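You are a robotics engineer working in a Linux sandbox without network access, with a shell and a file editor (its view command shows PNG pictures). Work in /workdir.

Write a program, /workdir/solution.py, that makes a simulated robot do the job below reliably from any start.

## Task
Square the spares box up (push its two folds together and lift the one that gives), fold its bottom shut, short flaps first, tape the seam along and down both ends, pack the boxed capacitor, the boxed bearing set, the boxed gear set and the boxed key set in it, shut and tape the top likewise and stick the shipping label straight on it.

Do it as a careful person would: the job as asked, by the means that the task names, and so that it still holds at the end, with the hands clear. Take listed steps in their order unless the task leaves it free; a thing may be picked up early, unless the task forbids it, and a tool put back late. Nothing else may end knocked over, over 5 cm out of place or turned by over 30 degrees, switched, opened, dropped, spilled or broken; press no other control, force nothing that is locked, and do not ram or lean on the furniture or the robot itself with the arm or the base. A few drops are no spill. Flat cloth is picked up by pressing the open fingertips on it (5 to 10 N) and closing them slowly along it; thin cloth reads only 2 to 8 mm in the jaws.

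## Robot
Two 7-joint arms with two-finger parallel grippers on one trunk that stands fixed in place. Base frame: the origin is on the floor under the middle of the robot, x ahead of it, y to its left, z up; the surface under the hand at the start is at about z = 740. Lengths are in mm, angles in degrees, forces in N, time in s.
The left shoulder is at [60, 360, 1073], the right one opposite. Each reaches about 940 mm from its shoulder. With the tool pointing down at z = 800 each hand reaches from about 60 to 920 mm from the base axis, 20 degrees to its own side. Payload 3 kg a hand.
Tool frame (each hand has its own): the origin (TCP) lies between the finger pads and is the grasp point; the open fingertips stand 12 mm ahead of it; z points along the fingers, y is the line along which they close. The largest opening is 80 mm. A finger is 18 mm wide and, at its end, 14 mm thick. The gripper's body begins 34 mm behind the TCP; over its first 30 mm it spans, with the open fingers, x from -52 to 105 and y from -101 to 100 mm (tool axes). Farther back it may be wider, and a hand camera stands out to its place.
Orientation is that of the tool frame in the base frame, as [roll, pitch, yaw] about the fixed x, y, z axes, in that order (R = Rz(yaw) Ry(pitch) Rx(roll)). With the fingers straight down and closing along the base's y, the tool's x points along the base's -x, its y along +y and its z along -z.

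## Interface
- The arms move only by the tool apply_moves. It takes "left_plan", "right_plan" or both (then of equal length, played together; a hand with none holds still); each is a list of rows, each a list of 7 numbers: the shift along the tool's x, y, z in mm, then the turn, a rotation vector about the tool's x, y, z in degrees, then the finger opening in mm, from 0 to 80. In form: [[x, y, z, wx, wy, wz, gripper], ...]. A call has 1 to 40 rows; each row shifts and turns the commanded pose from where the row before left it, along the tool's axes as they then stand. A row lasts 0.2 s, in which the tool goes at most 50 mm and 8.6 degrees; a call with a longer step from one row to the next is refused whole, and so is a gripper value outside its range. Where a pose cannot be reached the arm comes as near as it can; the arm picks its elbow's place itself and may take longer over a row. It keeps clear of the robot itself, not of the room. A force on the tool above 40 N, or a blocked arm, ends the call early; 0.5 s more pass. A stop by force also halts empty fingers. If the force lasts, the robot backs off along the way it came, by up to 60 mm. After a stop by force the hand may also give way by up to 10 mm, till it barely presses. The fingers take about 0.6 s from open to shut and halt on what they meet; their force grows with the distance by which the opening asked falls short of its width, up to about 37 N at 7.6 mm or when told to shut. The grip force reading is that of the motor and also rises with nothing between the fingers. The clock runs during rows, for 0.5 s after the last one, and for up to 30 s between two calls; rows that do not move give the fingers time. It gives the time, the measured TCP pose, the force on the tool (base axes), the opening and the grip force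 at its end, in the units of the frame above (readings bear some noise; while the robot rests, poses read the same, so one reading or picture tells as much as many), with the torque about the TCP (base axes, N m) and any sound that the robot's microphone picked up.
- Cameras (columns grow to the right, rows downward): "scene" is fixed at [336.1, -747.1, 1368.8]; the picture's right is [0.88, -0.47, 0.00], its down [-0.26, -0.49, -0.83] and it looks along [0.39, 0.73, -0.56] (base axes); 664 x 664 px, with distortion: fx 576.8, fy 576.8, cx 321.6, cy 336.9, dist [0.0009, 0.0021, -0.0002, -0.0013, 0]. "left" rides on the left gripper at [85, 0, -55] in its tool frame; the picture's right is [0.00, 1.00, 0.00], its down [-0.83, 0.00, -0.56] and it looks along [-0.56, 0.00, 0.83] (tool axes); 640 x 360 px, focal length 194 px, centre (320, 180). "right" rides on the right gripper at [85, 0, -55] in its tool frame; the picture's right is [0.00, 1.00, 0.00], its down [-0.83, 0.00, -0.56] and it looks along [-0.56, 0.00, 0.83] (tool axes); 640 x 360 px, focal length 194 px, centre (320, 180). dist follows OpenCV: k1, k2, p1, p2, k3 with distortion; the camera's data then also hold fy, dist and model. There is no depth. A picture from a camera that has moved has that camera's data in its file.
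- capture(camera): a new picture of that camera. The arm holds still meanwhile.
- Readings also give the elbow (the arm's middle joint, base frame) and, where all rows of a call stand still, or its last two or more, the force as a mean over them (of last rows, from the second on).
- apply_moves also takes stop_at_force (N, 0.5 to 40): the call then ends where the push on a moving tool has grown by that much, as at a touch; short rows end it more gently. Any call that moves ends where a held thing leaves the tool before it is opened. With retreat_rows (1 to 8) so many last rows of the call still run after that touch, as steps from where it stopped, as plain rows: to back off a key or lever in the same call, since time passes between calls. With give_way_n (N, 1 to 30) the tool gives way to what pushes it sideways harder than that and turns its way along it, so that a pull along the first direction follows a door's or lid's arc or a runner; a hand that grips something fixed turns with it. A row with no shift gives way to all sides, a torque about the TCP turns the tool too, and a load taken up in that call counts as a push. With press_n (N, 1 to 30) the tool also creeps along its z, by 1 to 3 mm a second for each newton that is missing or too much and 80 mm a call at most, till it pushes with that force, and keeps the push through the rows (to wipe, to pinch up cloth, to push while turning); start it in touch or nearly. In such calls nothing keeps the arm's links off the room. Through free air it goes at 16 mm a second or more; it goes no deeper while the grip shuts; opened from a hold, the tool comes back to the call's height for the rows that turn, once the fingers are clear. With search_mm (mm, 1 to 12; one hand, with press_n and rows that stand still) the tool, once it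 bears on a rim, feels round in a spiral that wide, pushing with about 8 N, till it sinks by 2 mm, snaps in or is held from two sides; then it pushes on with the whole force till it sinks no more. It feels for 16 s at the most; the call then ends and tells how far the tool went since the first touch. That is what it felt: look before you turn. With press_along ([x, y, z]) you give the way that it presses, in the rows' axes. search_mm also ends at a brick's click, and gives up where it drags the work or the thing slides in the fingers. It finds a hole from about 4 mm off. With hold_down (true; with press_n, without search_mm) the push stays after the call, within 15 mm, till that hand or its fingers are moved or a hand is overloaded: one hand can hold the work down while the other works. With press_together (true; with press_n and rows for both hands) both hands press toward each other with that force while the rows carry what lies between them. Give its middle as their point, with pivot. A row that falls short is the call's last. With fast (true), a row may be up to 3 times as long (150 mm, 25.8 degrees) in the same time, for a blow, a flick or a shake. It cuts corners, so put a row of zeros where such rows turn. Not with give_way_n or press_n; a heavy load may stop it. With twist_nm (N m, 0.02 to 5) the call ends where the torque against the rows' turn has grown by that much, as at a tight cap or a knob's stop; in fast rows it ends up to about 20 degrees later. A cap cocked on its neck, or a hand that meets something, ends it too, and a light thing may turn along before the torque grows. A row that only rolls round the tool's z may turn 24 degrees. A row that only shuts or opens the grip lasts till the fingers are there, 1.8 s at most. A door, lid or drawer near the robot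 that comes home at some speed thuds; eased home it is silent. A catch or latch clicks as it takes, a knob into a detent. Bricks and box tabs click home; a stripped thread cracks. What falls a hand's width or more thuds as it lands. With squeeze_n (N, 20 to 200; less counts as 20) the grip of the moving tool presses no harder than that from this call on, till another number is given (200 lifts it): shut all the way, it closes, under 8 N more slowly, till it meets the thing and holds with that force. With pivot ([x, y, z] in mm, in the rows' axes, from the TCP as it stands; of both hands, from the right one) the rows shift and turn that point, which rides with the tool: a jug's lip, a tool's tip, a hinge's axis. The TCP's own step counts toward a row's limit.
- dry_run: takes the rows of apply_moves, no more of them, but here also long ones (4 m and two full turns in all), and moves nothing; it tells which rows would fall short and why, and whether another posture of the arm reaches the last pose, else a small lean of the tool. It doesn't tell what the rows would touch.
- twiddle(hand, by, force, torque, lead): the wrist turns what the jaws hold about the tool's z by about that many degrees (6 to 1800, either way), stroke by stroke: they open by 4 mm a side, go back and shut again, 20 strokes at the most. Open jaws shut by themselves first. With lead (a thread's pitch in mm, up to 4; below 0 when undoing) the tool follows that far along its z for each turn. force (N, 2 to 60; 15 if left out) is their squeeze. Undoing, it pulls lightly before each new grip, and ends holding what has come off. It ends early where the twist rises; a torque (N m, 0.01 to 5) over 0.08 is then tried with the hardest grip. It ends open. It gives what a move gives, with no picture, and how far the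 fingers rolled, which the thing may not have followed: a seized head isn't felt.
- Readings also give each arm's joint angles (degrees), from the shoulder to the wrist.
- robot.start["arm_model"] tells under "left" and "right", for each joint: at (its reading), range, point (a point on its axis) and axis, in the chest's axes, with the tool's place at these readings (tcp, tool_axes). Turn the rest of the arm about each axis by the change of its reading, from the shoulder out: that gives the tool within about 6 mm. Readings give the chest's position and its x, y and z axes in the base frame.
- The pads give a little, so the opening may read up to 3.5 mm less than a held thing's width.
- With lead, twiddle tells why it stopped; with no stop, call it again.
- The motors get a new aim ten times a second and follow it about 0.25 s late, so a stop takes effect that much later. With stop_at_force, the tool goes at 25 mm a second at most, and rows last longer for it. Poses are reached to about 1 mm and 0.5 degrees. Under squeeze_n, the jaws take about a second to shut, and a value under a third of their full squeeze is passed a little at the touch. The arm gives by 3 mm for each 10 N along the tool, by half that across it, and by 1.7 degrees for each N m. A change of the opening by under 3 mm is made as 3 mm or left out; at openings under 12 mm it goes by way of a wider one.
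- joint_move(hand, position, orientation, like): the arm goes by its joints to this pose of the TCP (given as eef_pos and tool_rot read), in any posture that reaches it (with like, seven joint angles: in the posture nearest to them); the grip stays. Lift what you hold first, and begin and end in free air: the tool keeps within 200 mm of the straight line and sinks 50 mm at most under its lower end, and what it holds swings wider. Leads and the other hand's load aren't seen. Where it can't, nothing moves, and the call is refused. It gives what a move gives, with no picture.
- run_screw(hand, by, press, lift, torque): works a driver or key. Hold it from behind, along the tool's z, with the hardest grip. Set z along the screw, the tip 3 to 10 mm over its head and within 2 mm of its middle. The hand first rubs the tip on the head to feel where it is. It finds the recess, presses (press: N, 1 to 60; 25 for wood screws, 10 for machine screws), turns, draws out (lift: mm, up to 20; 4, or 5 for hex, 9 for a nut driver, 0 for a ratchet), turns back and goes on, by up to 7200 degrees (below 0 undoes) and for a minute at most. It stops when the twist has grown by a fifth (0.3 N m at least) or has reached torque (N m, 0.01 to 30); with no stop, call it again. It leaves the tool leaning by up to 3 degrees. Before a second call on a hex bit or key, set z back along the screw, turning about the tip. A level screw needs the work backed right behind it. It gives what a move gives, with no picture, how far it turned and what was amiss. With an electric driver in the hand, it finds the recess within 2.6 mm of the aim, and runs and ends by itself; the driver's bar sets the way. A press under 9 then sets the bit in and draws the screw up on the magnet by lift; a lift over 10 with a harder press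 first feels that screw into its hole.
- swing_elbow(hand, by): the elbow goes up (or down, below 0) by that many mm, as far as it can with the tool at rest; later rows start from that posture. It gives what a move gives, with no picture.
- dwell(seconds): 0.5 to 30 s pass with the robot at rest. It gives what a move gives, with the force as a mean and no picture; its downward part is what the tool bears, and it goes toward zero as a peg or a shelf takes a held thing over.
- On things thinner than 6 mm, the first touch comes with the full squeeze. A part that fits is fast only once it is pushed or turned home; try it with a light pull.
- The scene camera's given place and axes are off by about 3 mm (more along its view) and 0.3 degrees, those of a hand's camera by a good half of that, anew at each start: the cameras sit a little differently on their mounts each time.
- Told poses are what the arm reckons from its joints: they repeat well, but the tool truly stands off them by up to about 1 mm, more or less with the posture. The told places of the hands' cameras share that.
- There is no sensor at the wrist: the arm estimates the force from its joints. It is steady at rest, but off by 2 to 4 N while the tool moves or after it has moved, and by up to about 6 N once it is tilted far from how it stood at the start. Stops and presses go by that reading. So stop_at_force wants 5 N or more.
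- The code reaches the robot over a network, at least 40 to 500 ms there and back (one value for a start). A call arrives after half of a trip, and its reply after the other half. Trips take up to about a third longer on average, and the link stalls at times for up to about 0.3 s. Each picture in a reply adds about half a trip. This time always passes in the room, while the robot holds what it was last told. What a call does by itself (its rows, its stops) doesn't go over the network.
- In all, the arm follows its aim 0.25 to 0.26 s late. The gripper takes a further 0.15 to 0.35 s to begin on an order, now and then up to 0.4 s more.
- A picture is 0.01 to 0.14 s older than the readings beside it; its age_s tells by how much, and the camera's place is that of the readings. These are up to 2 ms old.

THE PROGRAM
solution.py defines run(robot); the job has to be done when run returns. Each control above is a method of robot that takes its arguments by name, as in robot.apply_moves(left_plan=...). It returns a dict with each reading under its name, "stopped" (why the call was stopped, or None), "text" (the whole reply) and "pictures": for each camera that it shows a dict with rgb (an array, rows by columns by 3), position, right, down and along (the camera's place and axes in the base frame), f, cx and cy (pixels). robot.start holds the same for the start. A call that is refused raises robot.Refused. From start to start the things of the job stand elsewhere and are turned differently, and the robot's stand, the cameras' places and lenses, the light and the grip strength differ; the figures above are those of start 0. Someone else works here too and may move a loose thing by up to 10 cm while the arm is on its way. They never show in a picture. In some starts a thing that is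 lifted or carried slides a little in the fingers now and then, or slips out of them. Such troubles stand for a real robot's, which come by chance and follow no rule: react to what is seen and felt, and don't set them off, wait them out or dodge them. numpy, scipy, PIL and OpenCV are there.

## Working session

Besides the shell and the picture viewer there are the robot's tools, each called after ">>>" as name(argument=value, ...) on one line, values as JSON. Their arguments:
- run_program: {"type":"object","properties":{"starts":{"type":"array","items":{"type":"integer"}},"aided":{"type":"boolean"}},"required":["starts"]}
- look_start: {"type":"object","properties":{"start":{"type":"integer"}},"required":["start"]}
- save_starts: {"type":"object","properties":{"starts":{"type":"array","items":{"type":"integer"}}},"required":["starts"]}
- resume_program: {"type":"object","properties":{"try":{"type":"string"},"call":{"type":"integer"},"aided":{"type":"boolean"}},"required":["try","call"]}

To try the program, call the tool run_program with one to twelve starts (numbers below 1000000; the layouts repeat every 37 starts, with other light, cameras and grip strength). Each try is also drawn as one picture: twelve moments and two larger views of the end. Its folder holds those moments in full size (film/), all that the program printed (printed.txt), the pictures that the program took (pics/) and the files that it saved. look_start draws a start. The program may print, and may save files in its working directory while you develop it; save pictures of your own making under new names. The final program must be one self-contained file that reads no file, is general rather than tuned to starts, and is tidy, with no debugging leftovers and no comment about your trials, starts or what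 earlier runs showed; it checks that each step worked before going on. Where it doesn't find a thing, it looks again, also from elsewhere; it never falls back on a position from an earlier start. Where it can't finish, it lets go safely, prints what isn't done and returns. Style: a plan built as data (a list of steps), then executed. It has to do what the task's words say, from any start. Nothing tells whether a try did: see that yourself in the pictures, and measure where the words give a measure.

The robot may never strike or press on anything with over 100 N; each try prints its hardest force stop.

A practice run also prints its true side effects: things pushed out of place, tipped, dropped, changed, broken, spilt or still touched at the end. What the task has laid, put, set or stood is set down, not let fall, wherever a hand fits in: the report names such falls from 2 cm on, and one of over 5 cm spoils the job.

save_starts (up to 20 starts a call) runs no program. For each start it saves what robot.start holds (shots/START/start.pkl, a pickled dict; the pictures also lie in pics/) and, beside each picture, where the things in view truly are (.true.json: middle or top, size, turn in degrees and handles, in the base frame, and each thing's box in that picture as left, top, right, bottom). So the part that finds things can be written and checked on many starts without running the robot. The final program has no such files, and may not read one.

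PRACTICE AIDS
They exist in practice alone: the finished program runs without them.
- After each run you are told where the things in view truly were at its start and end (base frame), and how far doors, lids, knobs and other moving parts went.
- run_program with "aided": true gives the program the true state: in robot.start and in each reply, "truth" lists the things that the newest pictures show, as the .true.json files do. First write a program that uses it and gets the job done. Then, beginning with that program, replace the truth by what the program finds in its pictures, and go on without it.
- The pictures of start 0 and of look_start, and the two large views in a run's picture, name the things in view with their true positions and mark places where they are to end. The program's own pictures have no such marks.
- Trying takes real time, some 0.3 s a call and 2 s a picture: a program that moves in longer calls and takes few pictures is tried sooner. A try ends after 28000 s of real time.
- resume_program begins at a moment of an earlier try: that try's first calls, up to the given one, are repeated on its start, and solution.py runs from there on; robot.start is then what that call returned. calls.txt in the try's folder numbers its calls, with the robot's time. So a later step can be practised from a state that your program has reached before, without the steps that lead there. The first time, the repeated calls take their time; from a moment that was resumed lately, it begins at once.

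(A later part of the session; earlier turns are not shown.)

View /workdir/v/m1.png

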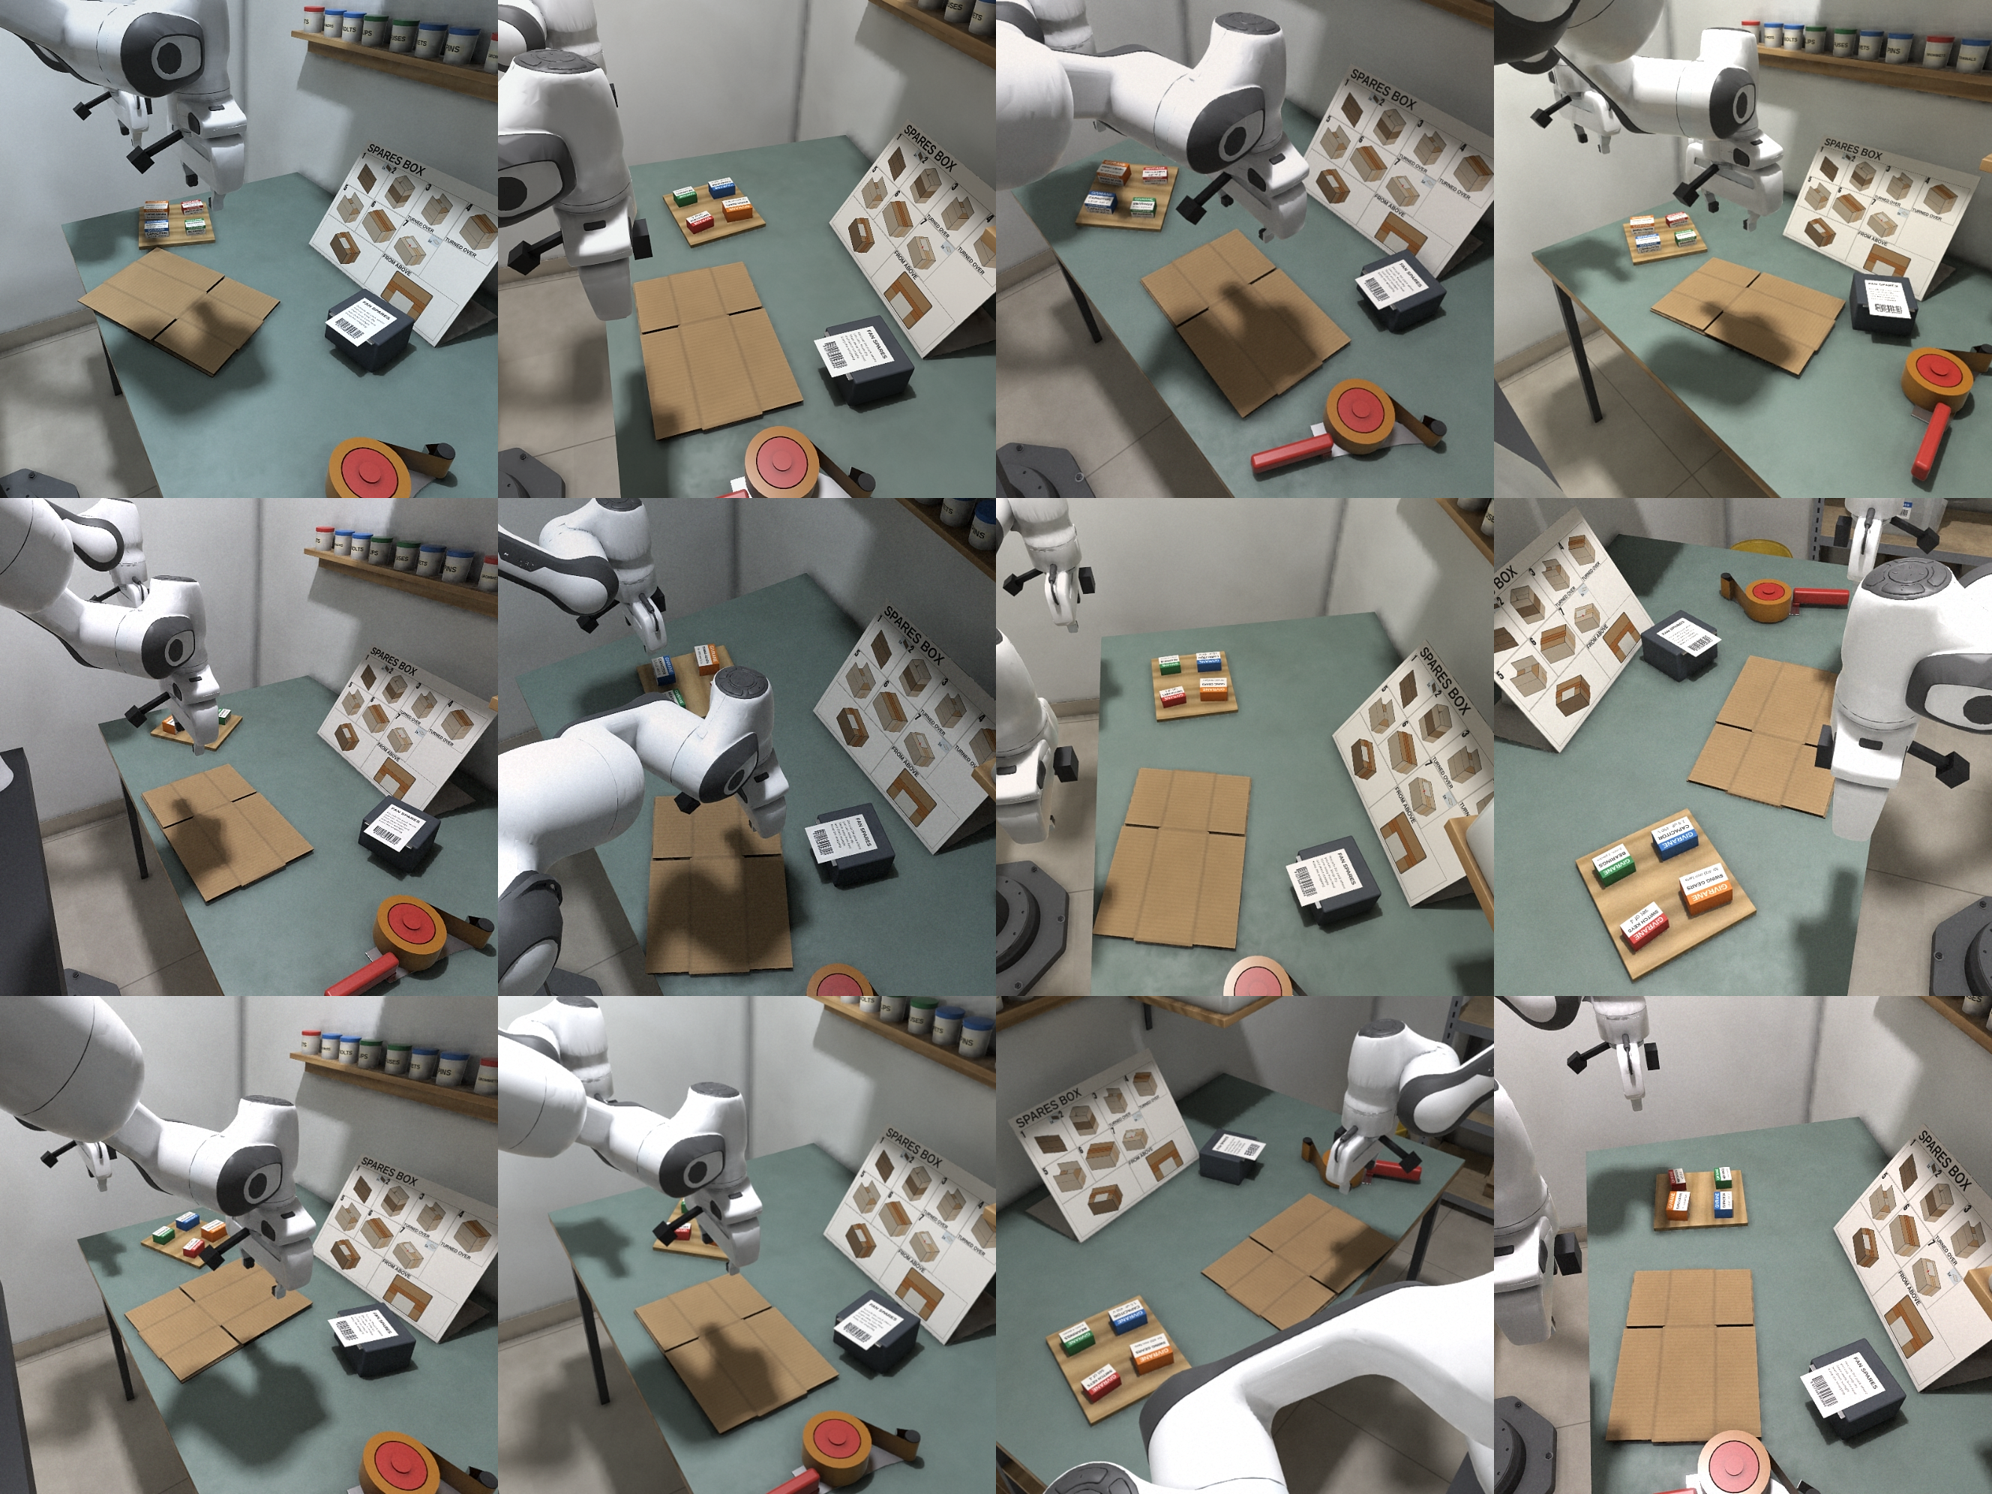

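View /workdir/v/card.png

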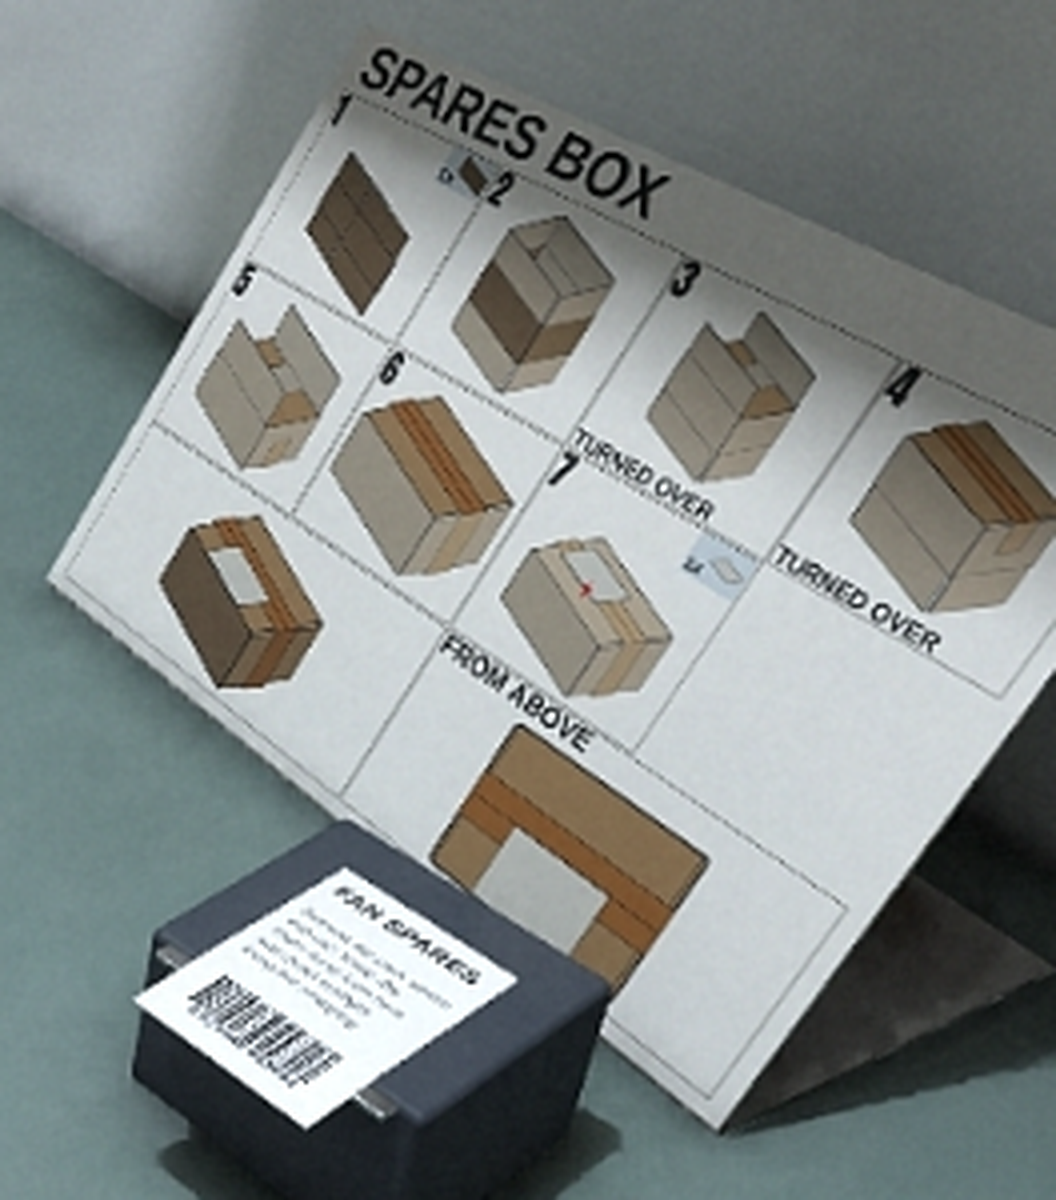

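View /workdir/v/m2.png

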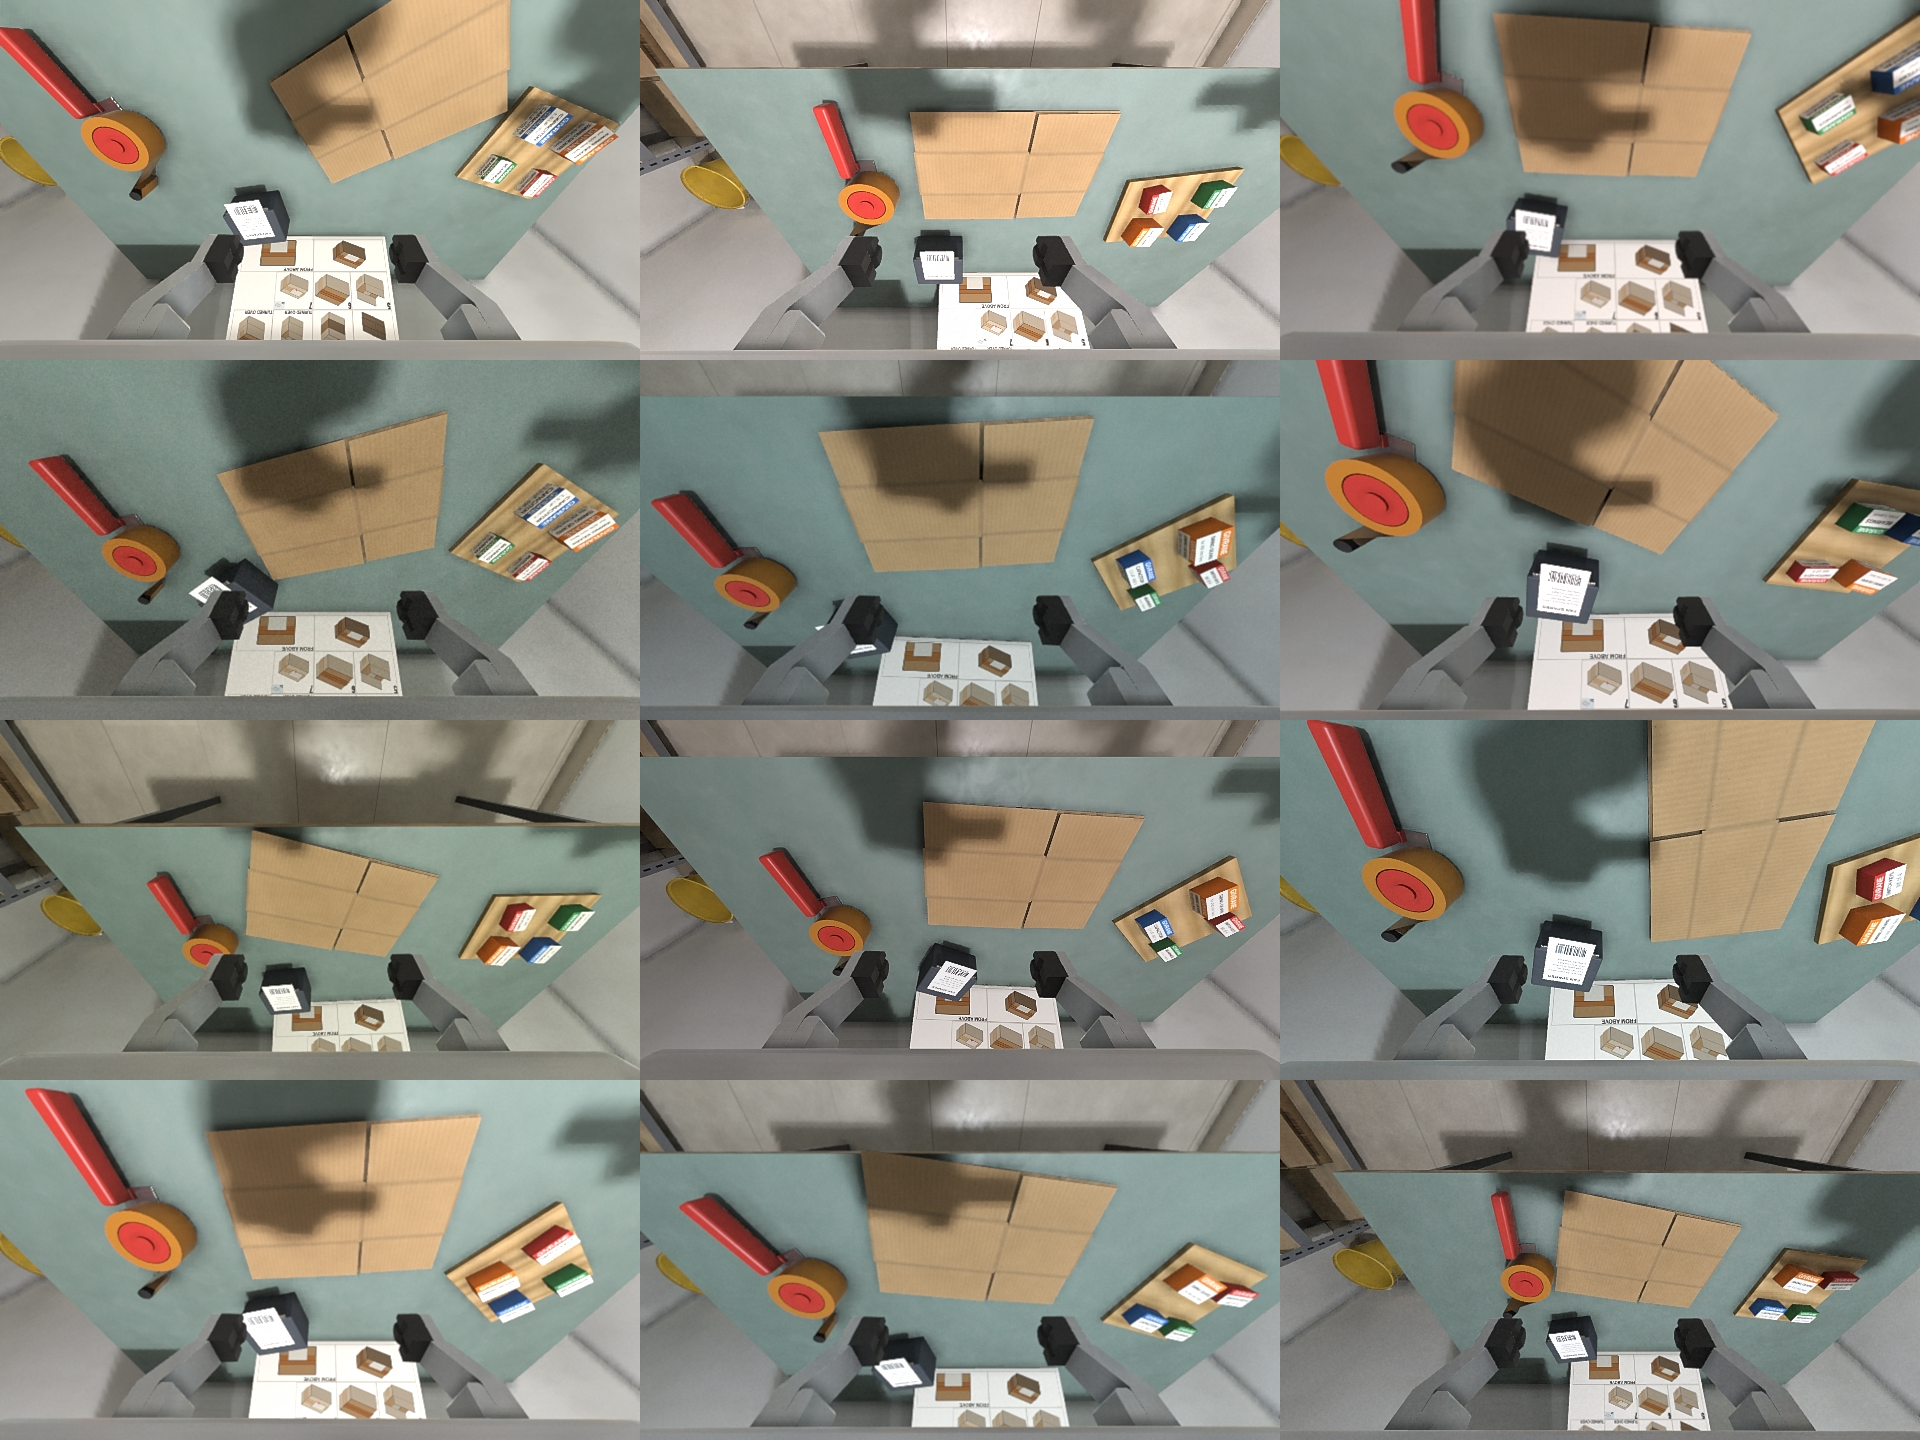

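>>> save_starts(starts=[20,21,22,23,24,25,26,27,28,29,30,31,32,33,34,35,36])

```text
shots/20: start.pkl, pics/000_scene.true.json, pics/000_right.true.json, pics/000_left.true.json
shots/21: start.pkl, pics/000_scene.true.json, pics/000_right.true.json, pics/000_left.true.json
shots/22: start.pkl, pics/000_scene.true.json, pics/000_right.true.json, pics/000_left.true.json
shots/23: start.pkl, pics/000_scene.true.json, pics/000_right.true.json, pics/000_left.true.json
shots/24: start.pkl, pics/000_scene.true.json, pics/000_right.true.json, pics/000_left.true.json
shots/25: start.pkl, pics/000_scene.true.json, pics/000_right.true.json, pics/000_left.true.json
shots/26: start.pkl, pics/000_scene.true.json, pics/000_right.true.json, pics/000_left.true.json
shots/27: start.pkl, pics/000_scene.true.json, pics/000_right.true.json, pics/000_left.true.json
shots/28: start.pkl, pics/000_scene.true.json, pics/000_right.true.json, pics/000_left.true.json
shots/29: start.pkl, pics/000_scene.true.json, pics/000_right.true.json, pics/000_left.true.json
shots/30: start.pkl, pics/000_scene.true.json, pics/000_right.true.json, pics/000_left.true.json
shots/31: start.pkl, pics/000_scene.true.json, pics/000_right.true.json, pics/000_left.true.json
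shots/32: start.pkl, pics/000_scene.true.json, pics/000_right.true.json, pics/000_left.true.json
shots/33: start.pkl, pics/000_scene.true.json, pics/000_right.true.json, pics/000_left.true.json
shots/34: start.pkl, pics/000_scene.true.json, pics/000_right.true.json, pics/000_left.true.json
shots/35: start.pkl, pics/000_scene.true.json, pics/000_right.true.json, pics/000_left.true.json
shots/36: start.pkl, pics/000_scene.true.json, pics/000_right.true.json, pics/000_left.true.json
```

```bash
cd /workdir; cat > solution.py <<'E'
import numpy as np, os, sys, time
from scipy.spatial.transform import Rotation as Rot
def pose(r,h): return np.array(r[h+'_eef_pos'],float), Rot.from_euler('xyz',r[h+'_tool_rot'],degrees=True).as_matrix()
def rows(p,R,p2,R2,g,step=45,turn=8):
    rv=Rot.from_matrix(R.T@R2).as_rotvec(degrees=True)
    n=max(1,int(np.ceil(max(np.linalg.norm(p2-p)/step,np.linalg.norm(rv)/turn))))
    out=[]
    for i in range(n):
        out.append([*map(float,R.T@(p2-p)/n),*map(float,rv/n),g]); R=R@Rot.from_rotvec(rv/n,degrees=True).as_matrix()
    return out
def tool(z,x):
    z=np.array(z,float); z/=np.linalg.norm(z); x=np.array(x,float); x-=z*(x@z); x/=np.linalg.norm(x)
    return np.column_stack([x,np.cross(z,x),z])
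def run(robot):
    print(os.getcwd(), os.listdir('.'), [a for a in dir(robot) if not a.startswith('_')])
    r=robot.start
    T={t['name']:t for t in r['truth']}
    print(list(T))
    g=T['red tape gun']; print(g)
    c=np.array(g['centre']); a=np.radians(g['yaw']); u=np.array([np.cos(a),np.sin(a),0]); v=np.array([-u[1],u[0],0]); Z=np.array([0,0,1.])
    def go(p2,R2,h='right'):
        nonlocal r
        p,R=pose(r,h)
        rw=rows(p,R,p2,R2,80)
        d=robot.dry_run(**{h+'_plan':rw}); print('DRY',d)
        r=robot.apply_moves(**{h+'_plan':rw}); print(r['text'],list(r),list(r['pictures']))
    def look(target,along,dist,h='right',right=None):
        along=np.array(along,float); along/=np.linalg.norm(along)
        right=np.array(right,float); right-=along*(right@along); right/=np.linalg.norm(right)
        down=np.cross(along,right)
        C=np.column_stack([right,down,along]); Ct=np.array([[0,1,0],[-.8275,0,-.5615],[-.5615,0,.8275]]).T
        R=C@Ct.T; R=Rot.from_matrix(R).as_matrix()
        go(target-along*dist-R@np.array([85,0,-55.]),R,h)
    look(c+u*40,-Z,190,right=v)
    r2=robot.capture(camera='right'); print(r2['text'],list(r2['pictures']), [t for t in r2['truth'] if 'gun' in t['name'] or 'tape' in t['name']])
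    look(c+u*100,-Z,150,right=v)
    robot.capture(camera='scene')
E
```

```text
(no output)
```

>>> run_program(starts=[13], aided=true)

```text
start 13: the program ran to its end; ended at 4 s after 6 calls; force stops 0; side effects: none; picture: runs/003_start13/film.png
truly, at the start (base frame, mm): spares box middle [525.0, -120.0, 742.0], turned -90.0 degrees; boxed capacitor middle [696.0, 230.0, 767.0], turned 147.0 degrees; spares box inside top [480.0, -120.0, 818.0], turned -90.0 degrees; boxed bearing set middle [610.0, 286.0, 766.0], turned 152.0 degrees; boxed gear set middle [641.0, 141.0, 769.0], turned 142.0 degrees; boxed key set middle [551.0, 188.0, 765.0], turned 159.0 degrees; shipping label middle [749.0, -345.0, 815.0], turned -90.0 degrees; spares box back wall middle [525.0, -270.0, 751.0], turned to 178.0 degrees (shut 90.0, open 0.0); spares box right wall middle [525.0, -305.0, 744.0], turned to 2.0 degrees (shut 90.0, open 0.0); spares box back top flap middle [614.0, -270.0, 751.0], turned to 0.0 degrees (shut 90.0, open 0.0); spares box right top flap middle [610.0, -305.0, 744.0], turned to -0.0 degrees (shut 90.0, open 0.0); spares box back bottom flap middle [436.0, -270.0, 751.0], turned to 0.0 degrees (shut 90.0, open 0.0); spares box right bottom flap middle [440.0, -305.0, 744.0], turned to -0.0 degrees (shut 90.0, open 0.0); red tape gun middle [536.0, -489.0, 769.0], turned 0.0 degrees; label feeder middle [775.0, -345.0, 777.0], turned -90.0 degrees; spares box front top flap middle [614.0, -120.0, 742.0], turned to 0.0 degrees (shut 90.0, open 0.0)
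truly, at the end (base frame, mm): spares box middle [525.0, -120.0, 742.0], turned -90.0 degrees; boxed capacitor middle [696.0, 230.0, 767.0], turned 147.0 degrees; boxed bearing set middle [610.0, 286.0, 766.0], turned 152.0 degrees; boxed gear set middle [641.0, 141.0, 769.0], turned 142.0 degrees; boxed key set middle [551.0, 188.0, 765.0], turned 159.0 degrees; shipping label middle [749.0, -345.0, 815.0], turned -90.0 degrees; red tape gun middle [536.0, -489.0, 769.0], turned 0.0 degrees; label feeder middle [775.0, -345.0, 777.0], turned -90.0 degrees; spares box right top flap middle [610.0, -305.0, 744.0], turned to -0.0 degrees (shut 90.0, open 0.0); spares box back top flap middle [614.0, -270.0, 751.0], turned to 0.0 degrees (shut 90.0, open 0.0); spares box right wall middle [525.0, -305.0, 744.0], turned to 2.0 degrees (shut 90.0, open 0.0); spares box back wall middle [525.0, -270.0, 751.0], turned to 178.0 degrees (shut 90.0, open 0.0); spares box right bottom flap middle [440.0, -305.0, 744.0], turned to -0.0 degrees (shut 90.0, open 0.0); picking board middle [625.0, 208.0, 746.0], turned 150.0 degrees; spares box back bottom flap middle [436.0, -270.0, 751.0], turned to 0.0 degrees (shut 90.0, open 0.0); spares box front top flap middle [614.0, -120.0, 742.0], turned to 0.0 degrees (shut 90.0, open 0.0)
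truly, parts that move: spares box back wall turns from 90 (shut) to 0 (open) degrees: 178 at the start, 178 to 178 on the way, 178 at the end; spares box right wall turns from 90 (shut) to 0 (open) degrees: 2 at the start, 2 to 2 on the way, 2 at the end; spares box back top flap turns from 90 (shut) to 0 (open) degrees: 0 at the start, 0 to 0 on the way, 0 at the end; spares box right top flap turns from 90 (shut) to 0 (open) degrees: -0 at the start, -0 to -0 on the way, -0 at the end; spares box back bottom flap turns from 90 (shut) to 0 (open) degrees: 0 at the start, 0 to 0 on the way, 0 at the end; spares box right bottom flap turns from 90 (shut) to 0 (open) degrees: -0 at the start, -0 to -0 on the way, -0 at the end; spares box front top flap turns from 90 (shut) to 0 (open) degrees: 0 at the start, 0 to 0 on the way, 0 at the end
 -345.0, 777.0], 'size': [120.0, 118.0, 75.0], 'yaw': -90.0, 'tilt': 0, 'foot_top_z': [740.0, 815.0]}, {'name': 'spares box right wall', 'centre': [525.0, -305.0, 744.0], 'moves': 'turns', 'axis': [-1.0, 0.0, 0.0], 'pivot': [525.0, -230.0, 743.0], 'now': 2.0, 'shut_open': [90.0, 0.0]}, {'name': 'spares box back top flap', 'centre': [614.0, -270.0, 751.0], 'handles': [[644.0, -270.0, 751.0]], 'moves': 'turns', 'axis': [0.0, 1.0, 0.0], 'pivot': [576.0, -270.0, 751.0], 'now': 0.0, 'shut_open': [90.0, 0.0]}, {'name': 'spares box back wall', 'centre': [525.0, -270.0, 751.0], 'moves': 'turns', 'axis': [-1.0, 0.0, 0.0], 'pivot': [525.0, -380.0, 749.0], 'now': 178.0, 'shut_open': [90.0, 0.0]}, {'name': 'spares box right bottom flap', 'centre': [440.0, -305.0, 744.0], 'handles': [[410.0, -281.0, 744.0]], 'moves': 'turns', 'axis': [0.0, 1.0, -0.03], 'pivot': [478.0, -305.0, 744.0], 'now': -0.0, 'shut_open': [90.0, 0.0]}, {'name': 'spares box back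 bottom flap', 'centre': [436.0, -270.0, 751.0], 'handles': [[407.0, -305.0, 751.0]], 'moves': 'turns', 'axis': [0.0, -1.0, 0.0], 'pivot': [474.0, -270.0, 751.0], 'now': 0.0, 'shut_open': [90.0, 0.0]}, {'name': 'picking board', 'centre': [625.0, 208.0, 746.0], 'size': [200.0, 220.0, 12.0], 'yaw': 150.0, 'tilt': 0, 'foot_top_z': [740.0, 752.0]}], 'pictures': {}}
time: 3.8
left_eef_pos: [627.0, 211.6, 1075.5]
left_tool_rot: [-180.0, 0.0, -180.0]
left_ft_force: [-1.4, 0.0, 1.9]
left_wrist_torque: [-0.17, -0.1, -0.17]
left_width: 80.0
left_gripper_force: 0.1
left_joint angles: [9.7, 6.4, 5.2, 109.8, -0.7, 63.8, 15.2]
left_elbow: [173.8, 333.1, 1378.1]
right_eef_pos: [675.8, -489.3, 825.3]
right_tool_rot: [-179.6, -34.3, 179.7]
right_ft_force: [2.1, -1.5, -0.2]
right_wrist_torque: [0.07, 0.17, -0.29]
right_width: 80.0
right_gripper_force: 0.1
right_joint angles: [-6.4, 54.7, -5.3, 69.0, -1.9, 90.2, -10.0]
right_elbow: [363.0, -402.1, 1188.0]
right joints allow a turn about the tool's z of: [140.0, -210.0]
chest position: [-0.2, 0.1, 1073.1]
chest axes: [[1.0, 0.0, 0.0002], [0.0, 1.0, 0.0], [-0.0002, 0.0, 1.0]] ['stopped', 'text', 'time', 'left_eef_pos', 'left_tool_rot', 'left_ft_force', 'left_wrist_torque', 'left_width', 'left_gripper_force', 'left_joint angles', 'left_elbow', 'right_eef_pos', 'right_tool_rot', 'right_ft_force', 'right_wrist_torque', 'right_width', 'right_gripper_force', 'right_joint angles', 'right_elbow', "right joints allow a turn about the tool's z of", 'chest position', 'chest axes', 'truth', 'pictures'] []
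```

```bash
cd /workdir; python3 - <<'E'
import json,pickle
for i in range(37):
    T={}
    for c in ['scene','left','right']:
        for t in json.load(open(f'/workdir/shots/{i}/pics/000_{c}.true.json'))['things']: T[t['name']]=t
    s=pickle.load(open(f'shots/{i}/start.pkl','rb'))
    f=lambda n: (f"{T[n]['centre'][0]:.0f},{T[n]['centre'][1]:.0f},{T[n]['yaw']:.0f}" if n in T else '-')
    import numpy as np
    b=T['spares box']; a=np.radians(b['yaw']); c=np.array(b['centre'][:2])+75*np.array([np.cos(a),np.sin(a)])
    it=np.mean([T[n]['centre'][:2] for n in T if n.startswith('boxed')],0)
    print(i,'flat',c.round(),b['yaw'],b['centre'][2],'items',it.round(),'lab',f('shipping label'),'gun',f('red tape gun'),'cam',s['pictures']['scene']['position'].round(),s['pictures']['scene']['f'], s['chest position'][2], s['pictures']['right']['f'])
E
```

```text
0 flat [559. -47.] 119.0 742.0 items [672. 271.] lab 811,-333,-80 gun - cam [ 336. -747. 1369.] 576.8 1073.0 193.9
1 flat [675. -45.] -90.0 742.0 items [775. 346.] lab 899,-195,-90 gun - cam [ 583. -579. 1468.] 605.5 1073.2 193.9
2 flat [ 654. -206.] -93.0 742.0 items [654. 219.] lab 886,-375,-103 gun - cam [ 317. -626. 1545.] 643.9 1072.9 193.9
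3 flat [648. -95.] -76.0 742.0 items [689. 287.] lab 812,-330,-53 gun - cam [ 114. -609. 1369.] 565.3 1073.0 193.9
4 flat [541. -53.] -87.0 742.0 items [661. 360.] lab 817,-300,-72 gun - cam [ 261. -692. 1414.] 555.1 1073.0 193.9
5 flat [ 517. -108.] -116.0 742.0 items [687. 346.] lab 736,-181,-103 gun - cam [ 279. -630. 1898.] 894.2 1073.0 193.9
6 flat [ 656. -158.] -104.0 742.0 items [720. 298.] lab 903,-286,-81 gun - cam [ 699. -585. 1611.] 629.6 1072.9 193.9
7 flat [680. -34.] -93.0 742.0 items [785. 352.] lab 912,-171,-116 gun - cam [ 551.  764. 1554.] 786.6 1073.0 193.9
8 flat [605.  33.] 9.0 742.0 items [674. 347.] lab 790,-232,-105 gun - cam [ 275. -636. 1403.] 560.1 1073.2 193.9
9 flat [ 634. -150.] -87.0 742.0 items [760. 222.] lab 853,-293,-75 gun - cam [ 239. -941. 1642.] 842.2 1073.0 193.9
10 flat [629. -91.] -97.0 742.0 items [762. 336.] lab 932,-271,-76 gun 677,-430,21 cam [ 161.  745. 1669.] 810.0 1072.7 193.9
11 flat [ 672. -149.] -101.0 742.0 items [764. 258.] lab 901,-320,-79 gun 667,-408,-4 cam [ 652. -648. 1543.] 641.0 1073.0 193.9
12 flat [671. -91.] -91.0 742.0 items [822. 352.] lab 928,-318,-77 gun - cam [ 625. -670. 1552.] 595.3 1073.0 193.9
13 flat [ 525. -195.] -90.0 742.0 items [624. 211.] lab 749,-345,-90 gun 536,-489,0 cam [ 301. -676. 1479.] 568.5 1073.1 193.9
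14 flat [ 723. -225.] -98.0 742.0 items [834. 143.] lab 889,-390,-90 gun - cam [ 609. -747. 1468.] 585.9 1073.1 193.9
15 flat [618. 113.] -20.0 742.0 items [666. 424.] lab 788,-138,-104 gun - cam [  171. -1201.  1773.] 914.1 1073.3 193.9
16 flat [624. -44.] -133.0 742.0 items [614. 344.] lab 876,-267,-125 gun - cam [ 386.  704. 1558.] 723.0 1073.0 193.9
17 flat [734. -96.] -84.0 742.0 items [770. 262.] lab 949,-295,-90 gun - cam [ 575. -550. 1581.] 581.3 1073.0 193.9
18 flat [ 575. -210.] -96.0 742.0 items [688. 130.] lab 797,-350,-95 gun 571,-505,-11 cam [ -654. -1370.  2063.] 914.1 1072.9 193.9
19 flat [ 581. -124.] -108.0 742.0 items [667. 389.] lab 837,-269,-90 gun - cam [ 221. -602. 1403.] 584.0 1073.0 193.9Traceback (most recent call last):
  File "<stdin>", line 9, in <module>
KeyError: 'spares box'
```

```bash
cd /workdir; ls -R runs/003_start13; cat runs/003_start13/calls.txt; cut -c1-400 runs/003_start13/printed.txt | head -30; python3 - <<'E'
import json,pickle,numpy as np
for i in range(20,37):
    T={}
    for c in ['scene','left','right']:
        for t in json.load(open(f'/workdir/shots/{i}/pics/000_{c}.true.json'))['things']: T[t['name']]=t
    s=pickle.load(open(f'shots/{i}/start.pkl','rb'))
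    f=lambda n: (f"{T[n]['centre'][0]:.0f},{T[n]['centre'][1]:.0f},{T[n]['yaw']:.0f}" if n in T else '-')
    if 'spares box' in T:
        b=T['spares box']; a=np.radians(b['yaw']); c=np.array(b['centre'][:2])+75*np.array([np.cos(a),np.sin(a)]); y=b['yaw']
    else: c=np.array(T['spares box back wall']['centre']); y=T['spares box back wall']['axis']
    it=np.mean([T[n]['centre'][:2] for n in T if n.startswith('boxed')],0)
    print(i,'flat',c.round(),y,'items',it.round(),'lab',f('shipping label'),'gun',f('red tape gun'),'cam',s['pictures']['scene']['position'].round(),s['pictures']['scene']['f'])
E
```

```text
runs/003_start13:
calls.txt
film
film.png
pics
printed.txt
solution.py

runs/003_start13/film:
00_0s.png
01_0s.png
02_0s.png
03_4s.png
04_4s.png
05_4s.png
06_4s.png
07_4s.png
08_4s.png
09_4s.png
10_4s.png
11_4s.png

runs/003_start13/pics:
000_left.json
000_left.png
000_right.json
000_right.png
000_scene.json
000_scene.png
003_right.json
003_right.png
006_scene.json
006_scene.png
1 0.2 s dry_run
2 2.1 s apply_moves
3 2.3 s capture
4 2.7 s dry_run
5 3.8 s apply_moves
6 4.0 s capture
/workdir/runs/003_start13 ['.link', 'solution.py', 'printed.txt', 'pics'] ['Refused', 'start']
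['spares box', 'boxed capacitor', 'spares box inside', 'boxed bearing set', 'boxed gear set', 'boxed key set', 'shipping label', 'spares box back wall', 'spares box right wall', 'spares box back top flap', 'spares box right top flap', 'spares box back bottom flap', 'spares box right bottom flap', 'red tape gun', 'label feeder', 'spares box front top flap']
{'name': 'red tape gun', 'centre': [536.0, -489.0, 769.0], 'size': [307.0, 125.0, 58.0], 'yaw': 0.0, 'tilt': 0, 'foot_top_z': [740.0, 798.0], 'handles': [[442.0, -507.0, 769.0]]}
DRY {'stopped': None, 'text': 'every row is in reach', 'every row is in reach': '', 'truth': [{'name': 'spares box', 'centre': [525.0, -120.0, 742.0], 'size': [220.0, 101.0, 4.0], 'yaw': -90.0, 'tilt': 0, 'foot_top_z': [740.0, 743.0]}, {'name': 'boxed capacitor', 'centre': [696.0, 230.0, 767.0], 'size': [62.0, 42.0, 30.0], 'yaw': 147.0, 'tilt': 0, 'foot_top_z': [752.0, 782.0]}, {'name': 'spares bo
time: 2.1
left_eef_pos: [626.9, 211.7, 1075.6]
left_tool_rot: [-180.0, 0.0, -180.0]
left_ft_force: [-0.4, 2.4, -2.1]
left_wrist_torque: [-0.44, -0.11, -0.06]
left_width: 80.0
left_gripper_force: 0.1
left_joint angles: [9.7, 6.4, 5.2, 109.8, -0.7, 63.8, 15.2]
left_elbow: [173.8, 333.1, 1378.1]
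right_eef_pos: [615.1, -489.4, 866.7]
right_tool_rot: [179.6, -34.1, -180.0]
right_ft_force: [2.2, -0.6, 0.7]
right_wrist_torque: [-0.04, 0.26, -0.18]
right_width: 80.0
right_gripper_force: 0.1
right_joint angles: [-6.2, 39.0, -6.0, 90.8, -2.6, 83.9, -10.9]
right_elbow: [320.0, -397.0, 1267.1]
right joints allow a turn about the tool's z of: [160.0, -230.0]
chest position: [-0.3, 0.3, 1073.1]
chest axes: [[1.0, 0.0, 0.0003], [0.0, 1.0, -0.0003], [-0.0003, 0.0003, 1.0]] ['stopped', 'text', 'time', 'left_eef_pos', 'left_tool_rot', 'left_ft_force', 'left_wrist_torque', 'left_width', 'left_gripper_force', 'left_joint angles', 'left_elbow', 'right_eef_pos', 'right_tool_rot', 'right_ft_force', 'right_wrist_torque', 'right_width', 'right_gripper_force', 'right_joint angles', 'right_elbow', "r
taken ['right'] [{'name': 'red tape gun', 'centre': [536.0, -489.0, 769.0], 'size': [307.0, 125.0, 58.0], 'yaw': 0.0, 'tilt': 0, 'foot_top_z': [740.0, 798.0], 'handles': [[442.0, -507.0, 769.0]]}]
DRY {'stopped': None, 'text': 'every row is in reach', 'every row is in reach': '', 'truth': [{'name': 'spares box', 'centre': [525.0, -120.0, 742.0], 'size': [220.0, 101.0, 4.0], 'yaw': -90.0, 'tilt': 0, 'foot_top_z': [740.0, 743.0]}, {'name': 'boxed capacitor', 'centre': [696.0, 230.0, 767.0], 'size': [62.0, 42.0, 30.0], 'yaw': 147.0, 'tilt': 0, 'foot_top_z': [752.0, 782.0]}, {'name': 'spares bo
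time: 3.8
left_eef_pos: [627.0, 211.6, 1075.5]
left_tool_rot: [-180.0, 0.0, -180.0]
left_ft_force: [-1.4, 0.0, 1.9]
20 flat [ 625. -270.  751.] [-1.0, 0.0, 0.0] items [721. 316.] lab 849,-345,-90 gun - cam [ 540. -740. 1453.] 550.1
21 flat [ 581. -207.] -102.0 items [655. 170.] lab 851,-286,-52 gun 693,-526,-24 cam [ 124. -691. 1855.] 783.2
22 flat [ 628. -209.] -106.0 items [668. 228.] lab 849,-395,-90 gun - cam [ 526.  501. 1638.] 718.6
23 flat [ 586. -153.] 24.0 items [507. 201.] lab 760,-425,-79 gun 533,-564,-6 cam [ 149. -803. 1370.] 550.1
24 flat [582.  -6.] -82.0 items [724. 347.] lab 842,-171,-109 gun 626,-356,-7 cam [ 398. -828. 1769.] 901.5
25 flat [ 678. -135.] -39.0 items [607. 312.] lab 854,-305,-101 gun - cam [ 384.  534. 1666.] 649.6
26 flat [ 573. -119.] -94.0 items [757. 258.] lab 817,-278,-100 gun 651,-471,-3 cam [ 360. -851. 1772.] 833.7
27 flat [ 625. -195.] -90.0 items [766. 243.] lab 849,-345,-90 gun - cam [ 551. -707. 1488.] 601.5
28 flat [ 637. -209.  751.] [-0.93, 0.36, 0.0] items [800. 287.] lab 901,-241,-69 gun - cam [ 668. -589. 1562.] 633.1
29 flat [564. -84.] -98.0 items [718. 328.] lab 859,-299,-82 gun - cam [ 131. -890. 1652.] 824.8
30 flat [677. -76.] -73.0 items [658. 335.] lab 910,-238,-88 gun - cam [ 458. -542. 1576.] 526.8
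31 flat [ 725. -245.] -90.0 items [784. 192.] lab 949,-395,-90 gun 736,-539,0 cam [ 653.  564. 1531.] 749.7
32 flat [ 586. -218.] -89.0 items [729. 256.] lab 845,-283,-107 gun - cam [ 603. -620. 1609.] 543.6
33 flat [ 644. -260.] -68.0 items [708. 129.] lab 913,-353,-66 gun - cam [ 504. -906. 1864.] 791.3
34 flat [ 546. -165.] -104.0 items [705. 217.] lab 819,-366,-55 gun 573,-528,-9 cam [ 274. -679. 1518.] 592.9
35 flat [ 675. -195.] -90.0 items [816. 178.] lab 899,-345,-90 gun 686,-490,0 cam [ 327.  643. 1763.] 875.5
36 flat [ 583. -194.] -100.0 items [743. 246.] lab 869,-324,-113 gun - cam [ 196. -648. 1456.] 603.9
```

```bash
cd /workdir; python3 -c "
from PIL import Image
Image.open('runs/003_start13/pics/003_right.png').crop((160,0,480,300)).resize((960,900),Image.LANCZOS).save('v/a.png')
print(Image.open('runs/003_start13/film.png').size, Image.open('runs/003_start13/film/00_0s.png').size)
"
```

```text
(1280, 1000) (640, 400)
```

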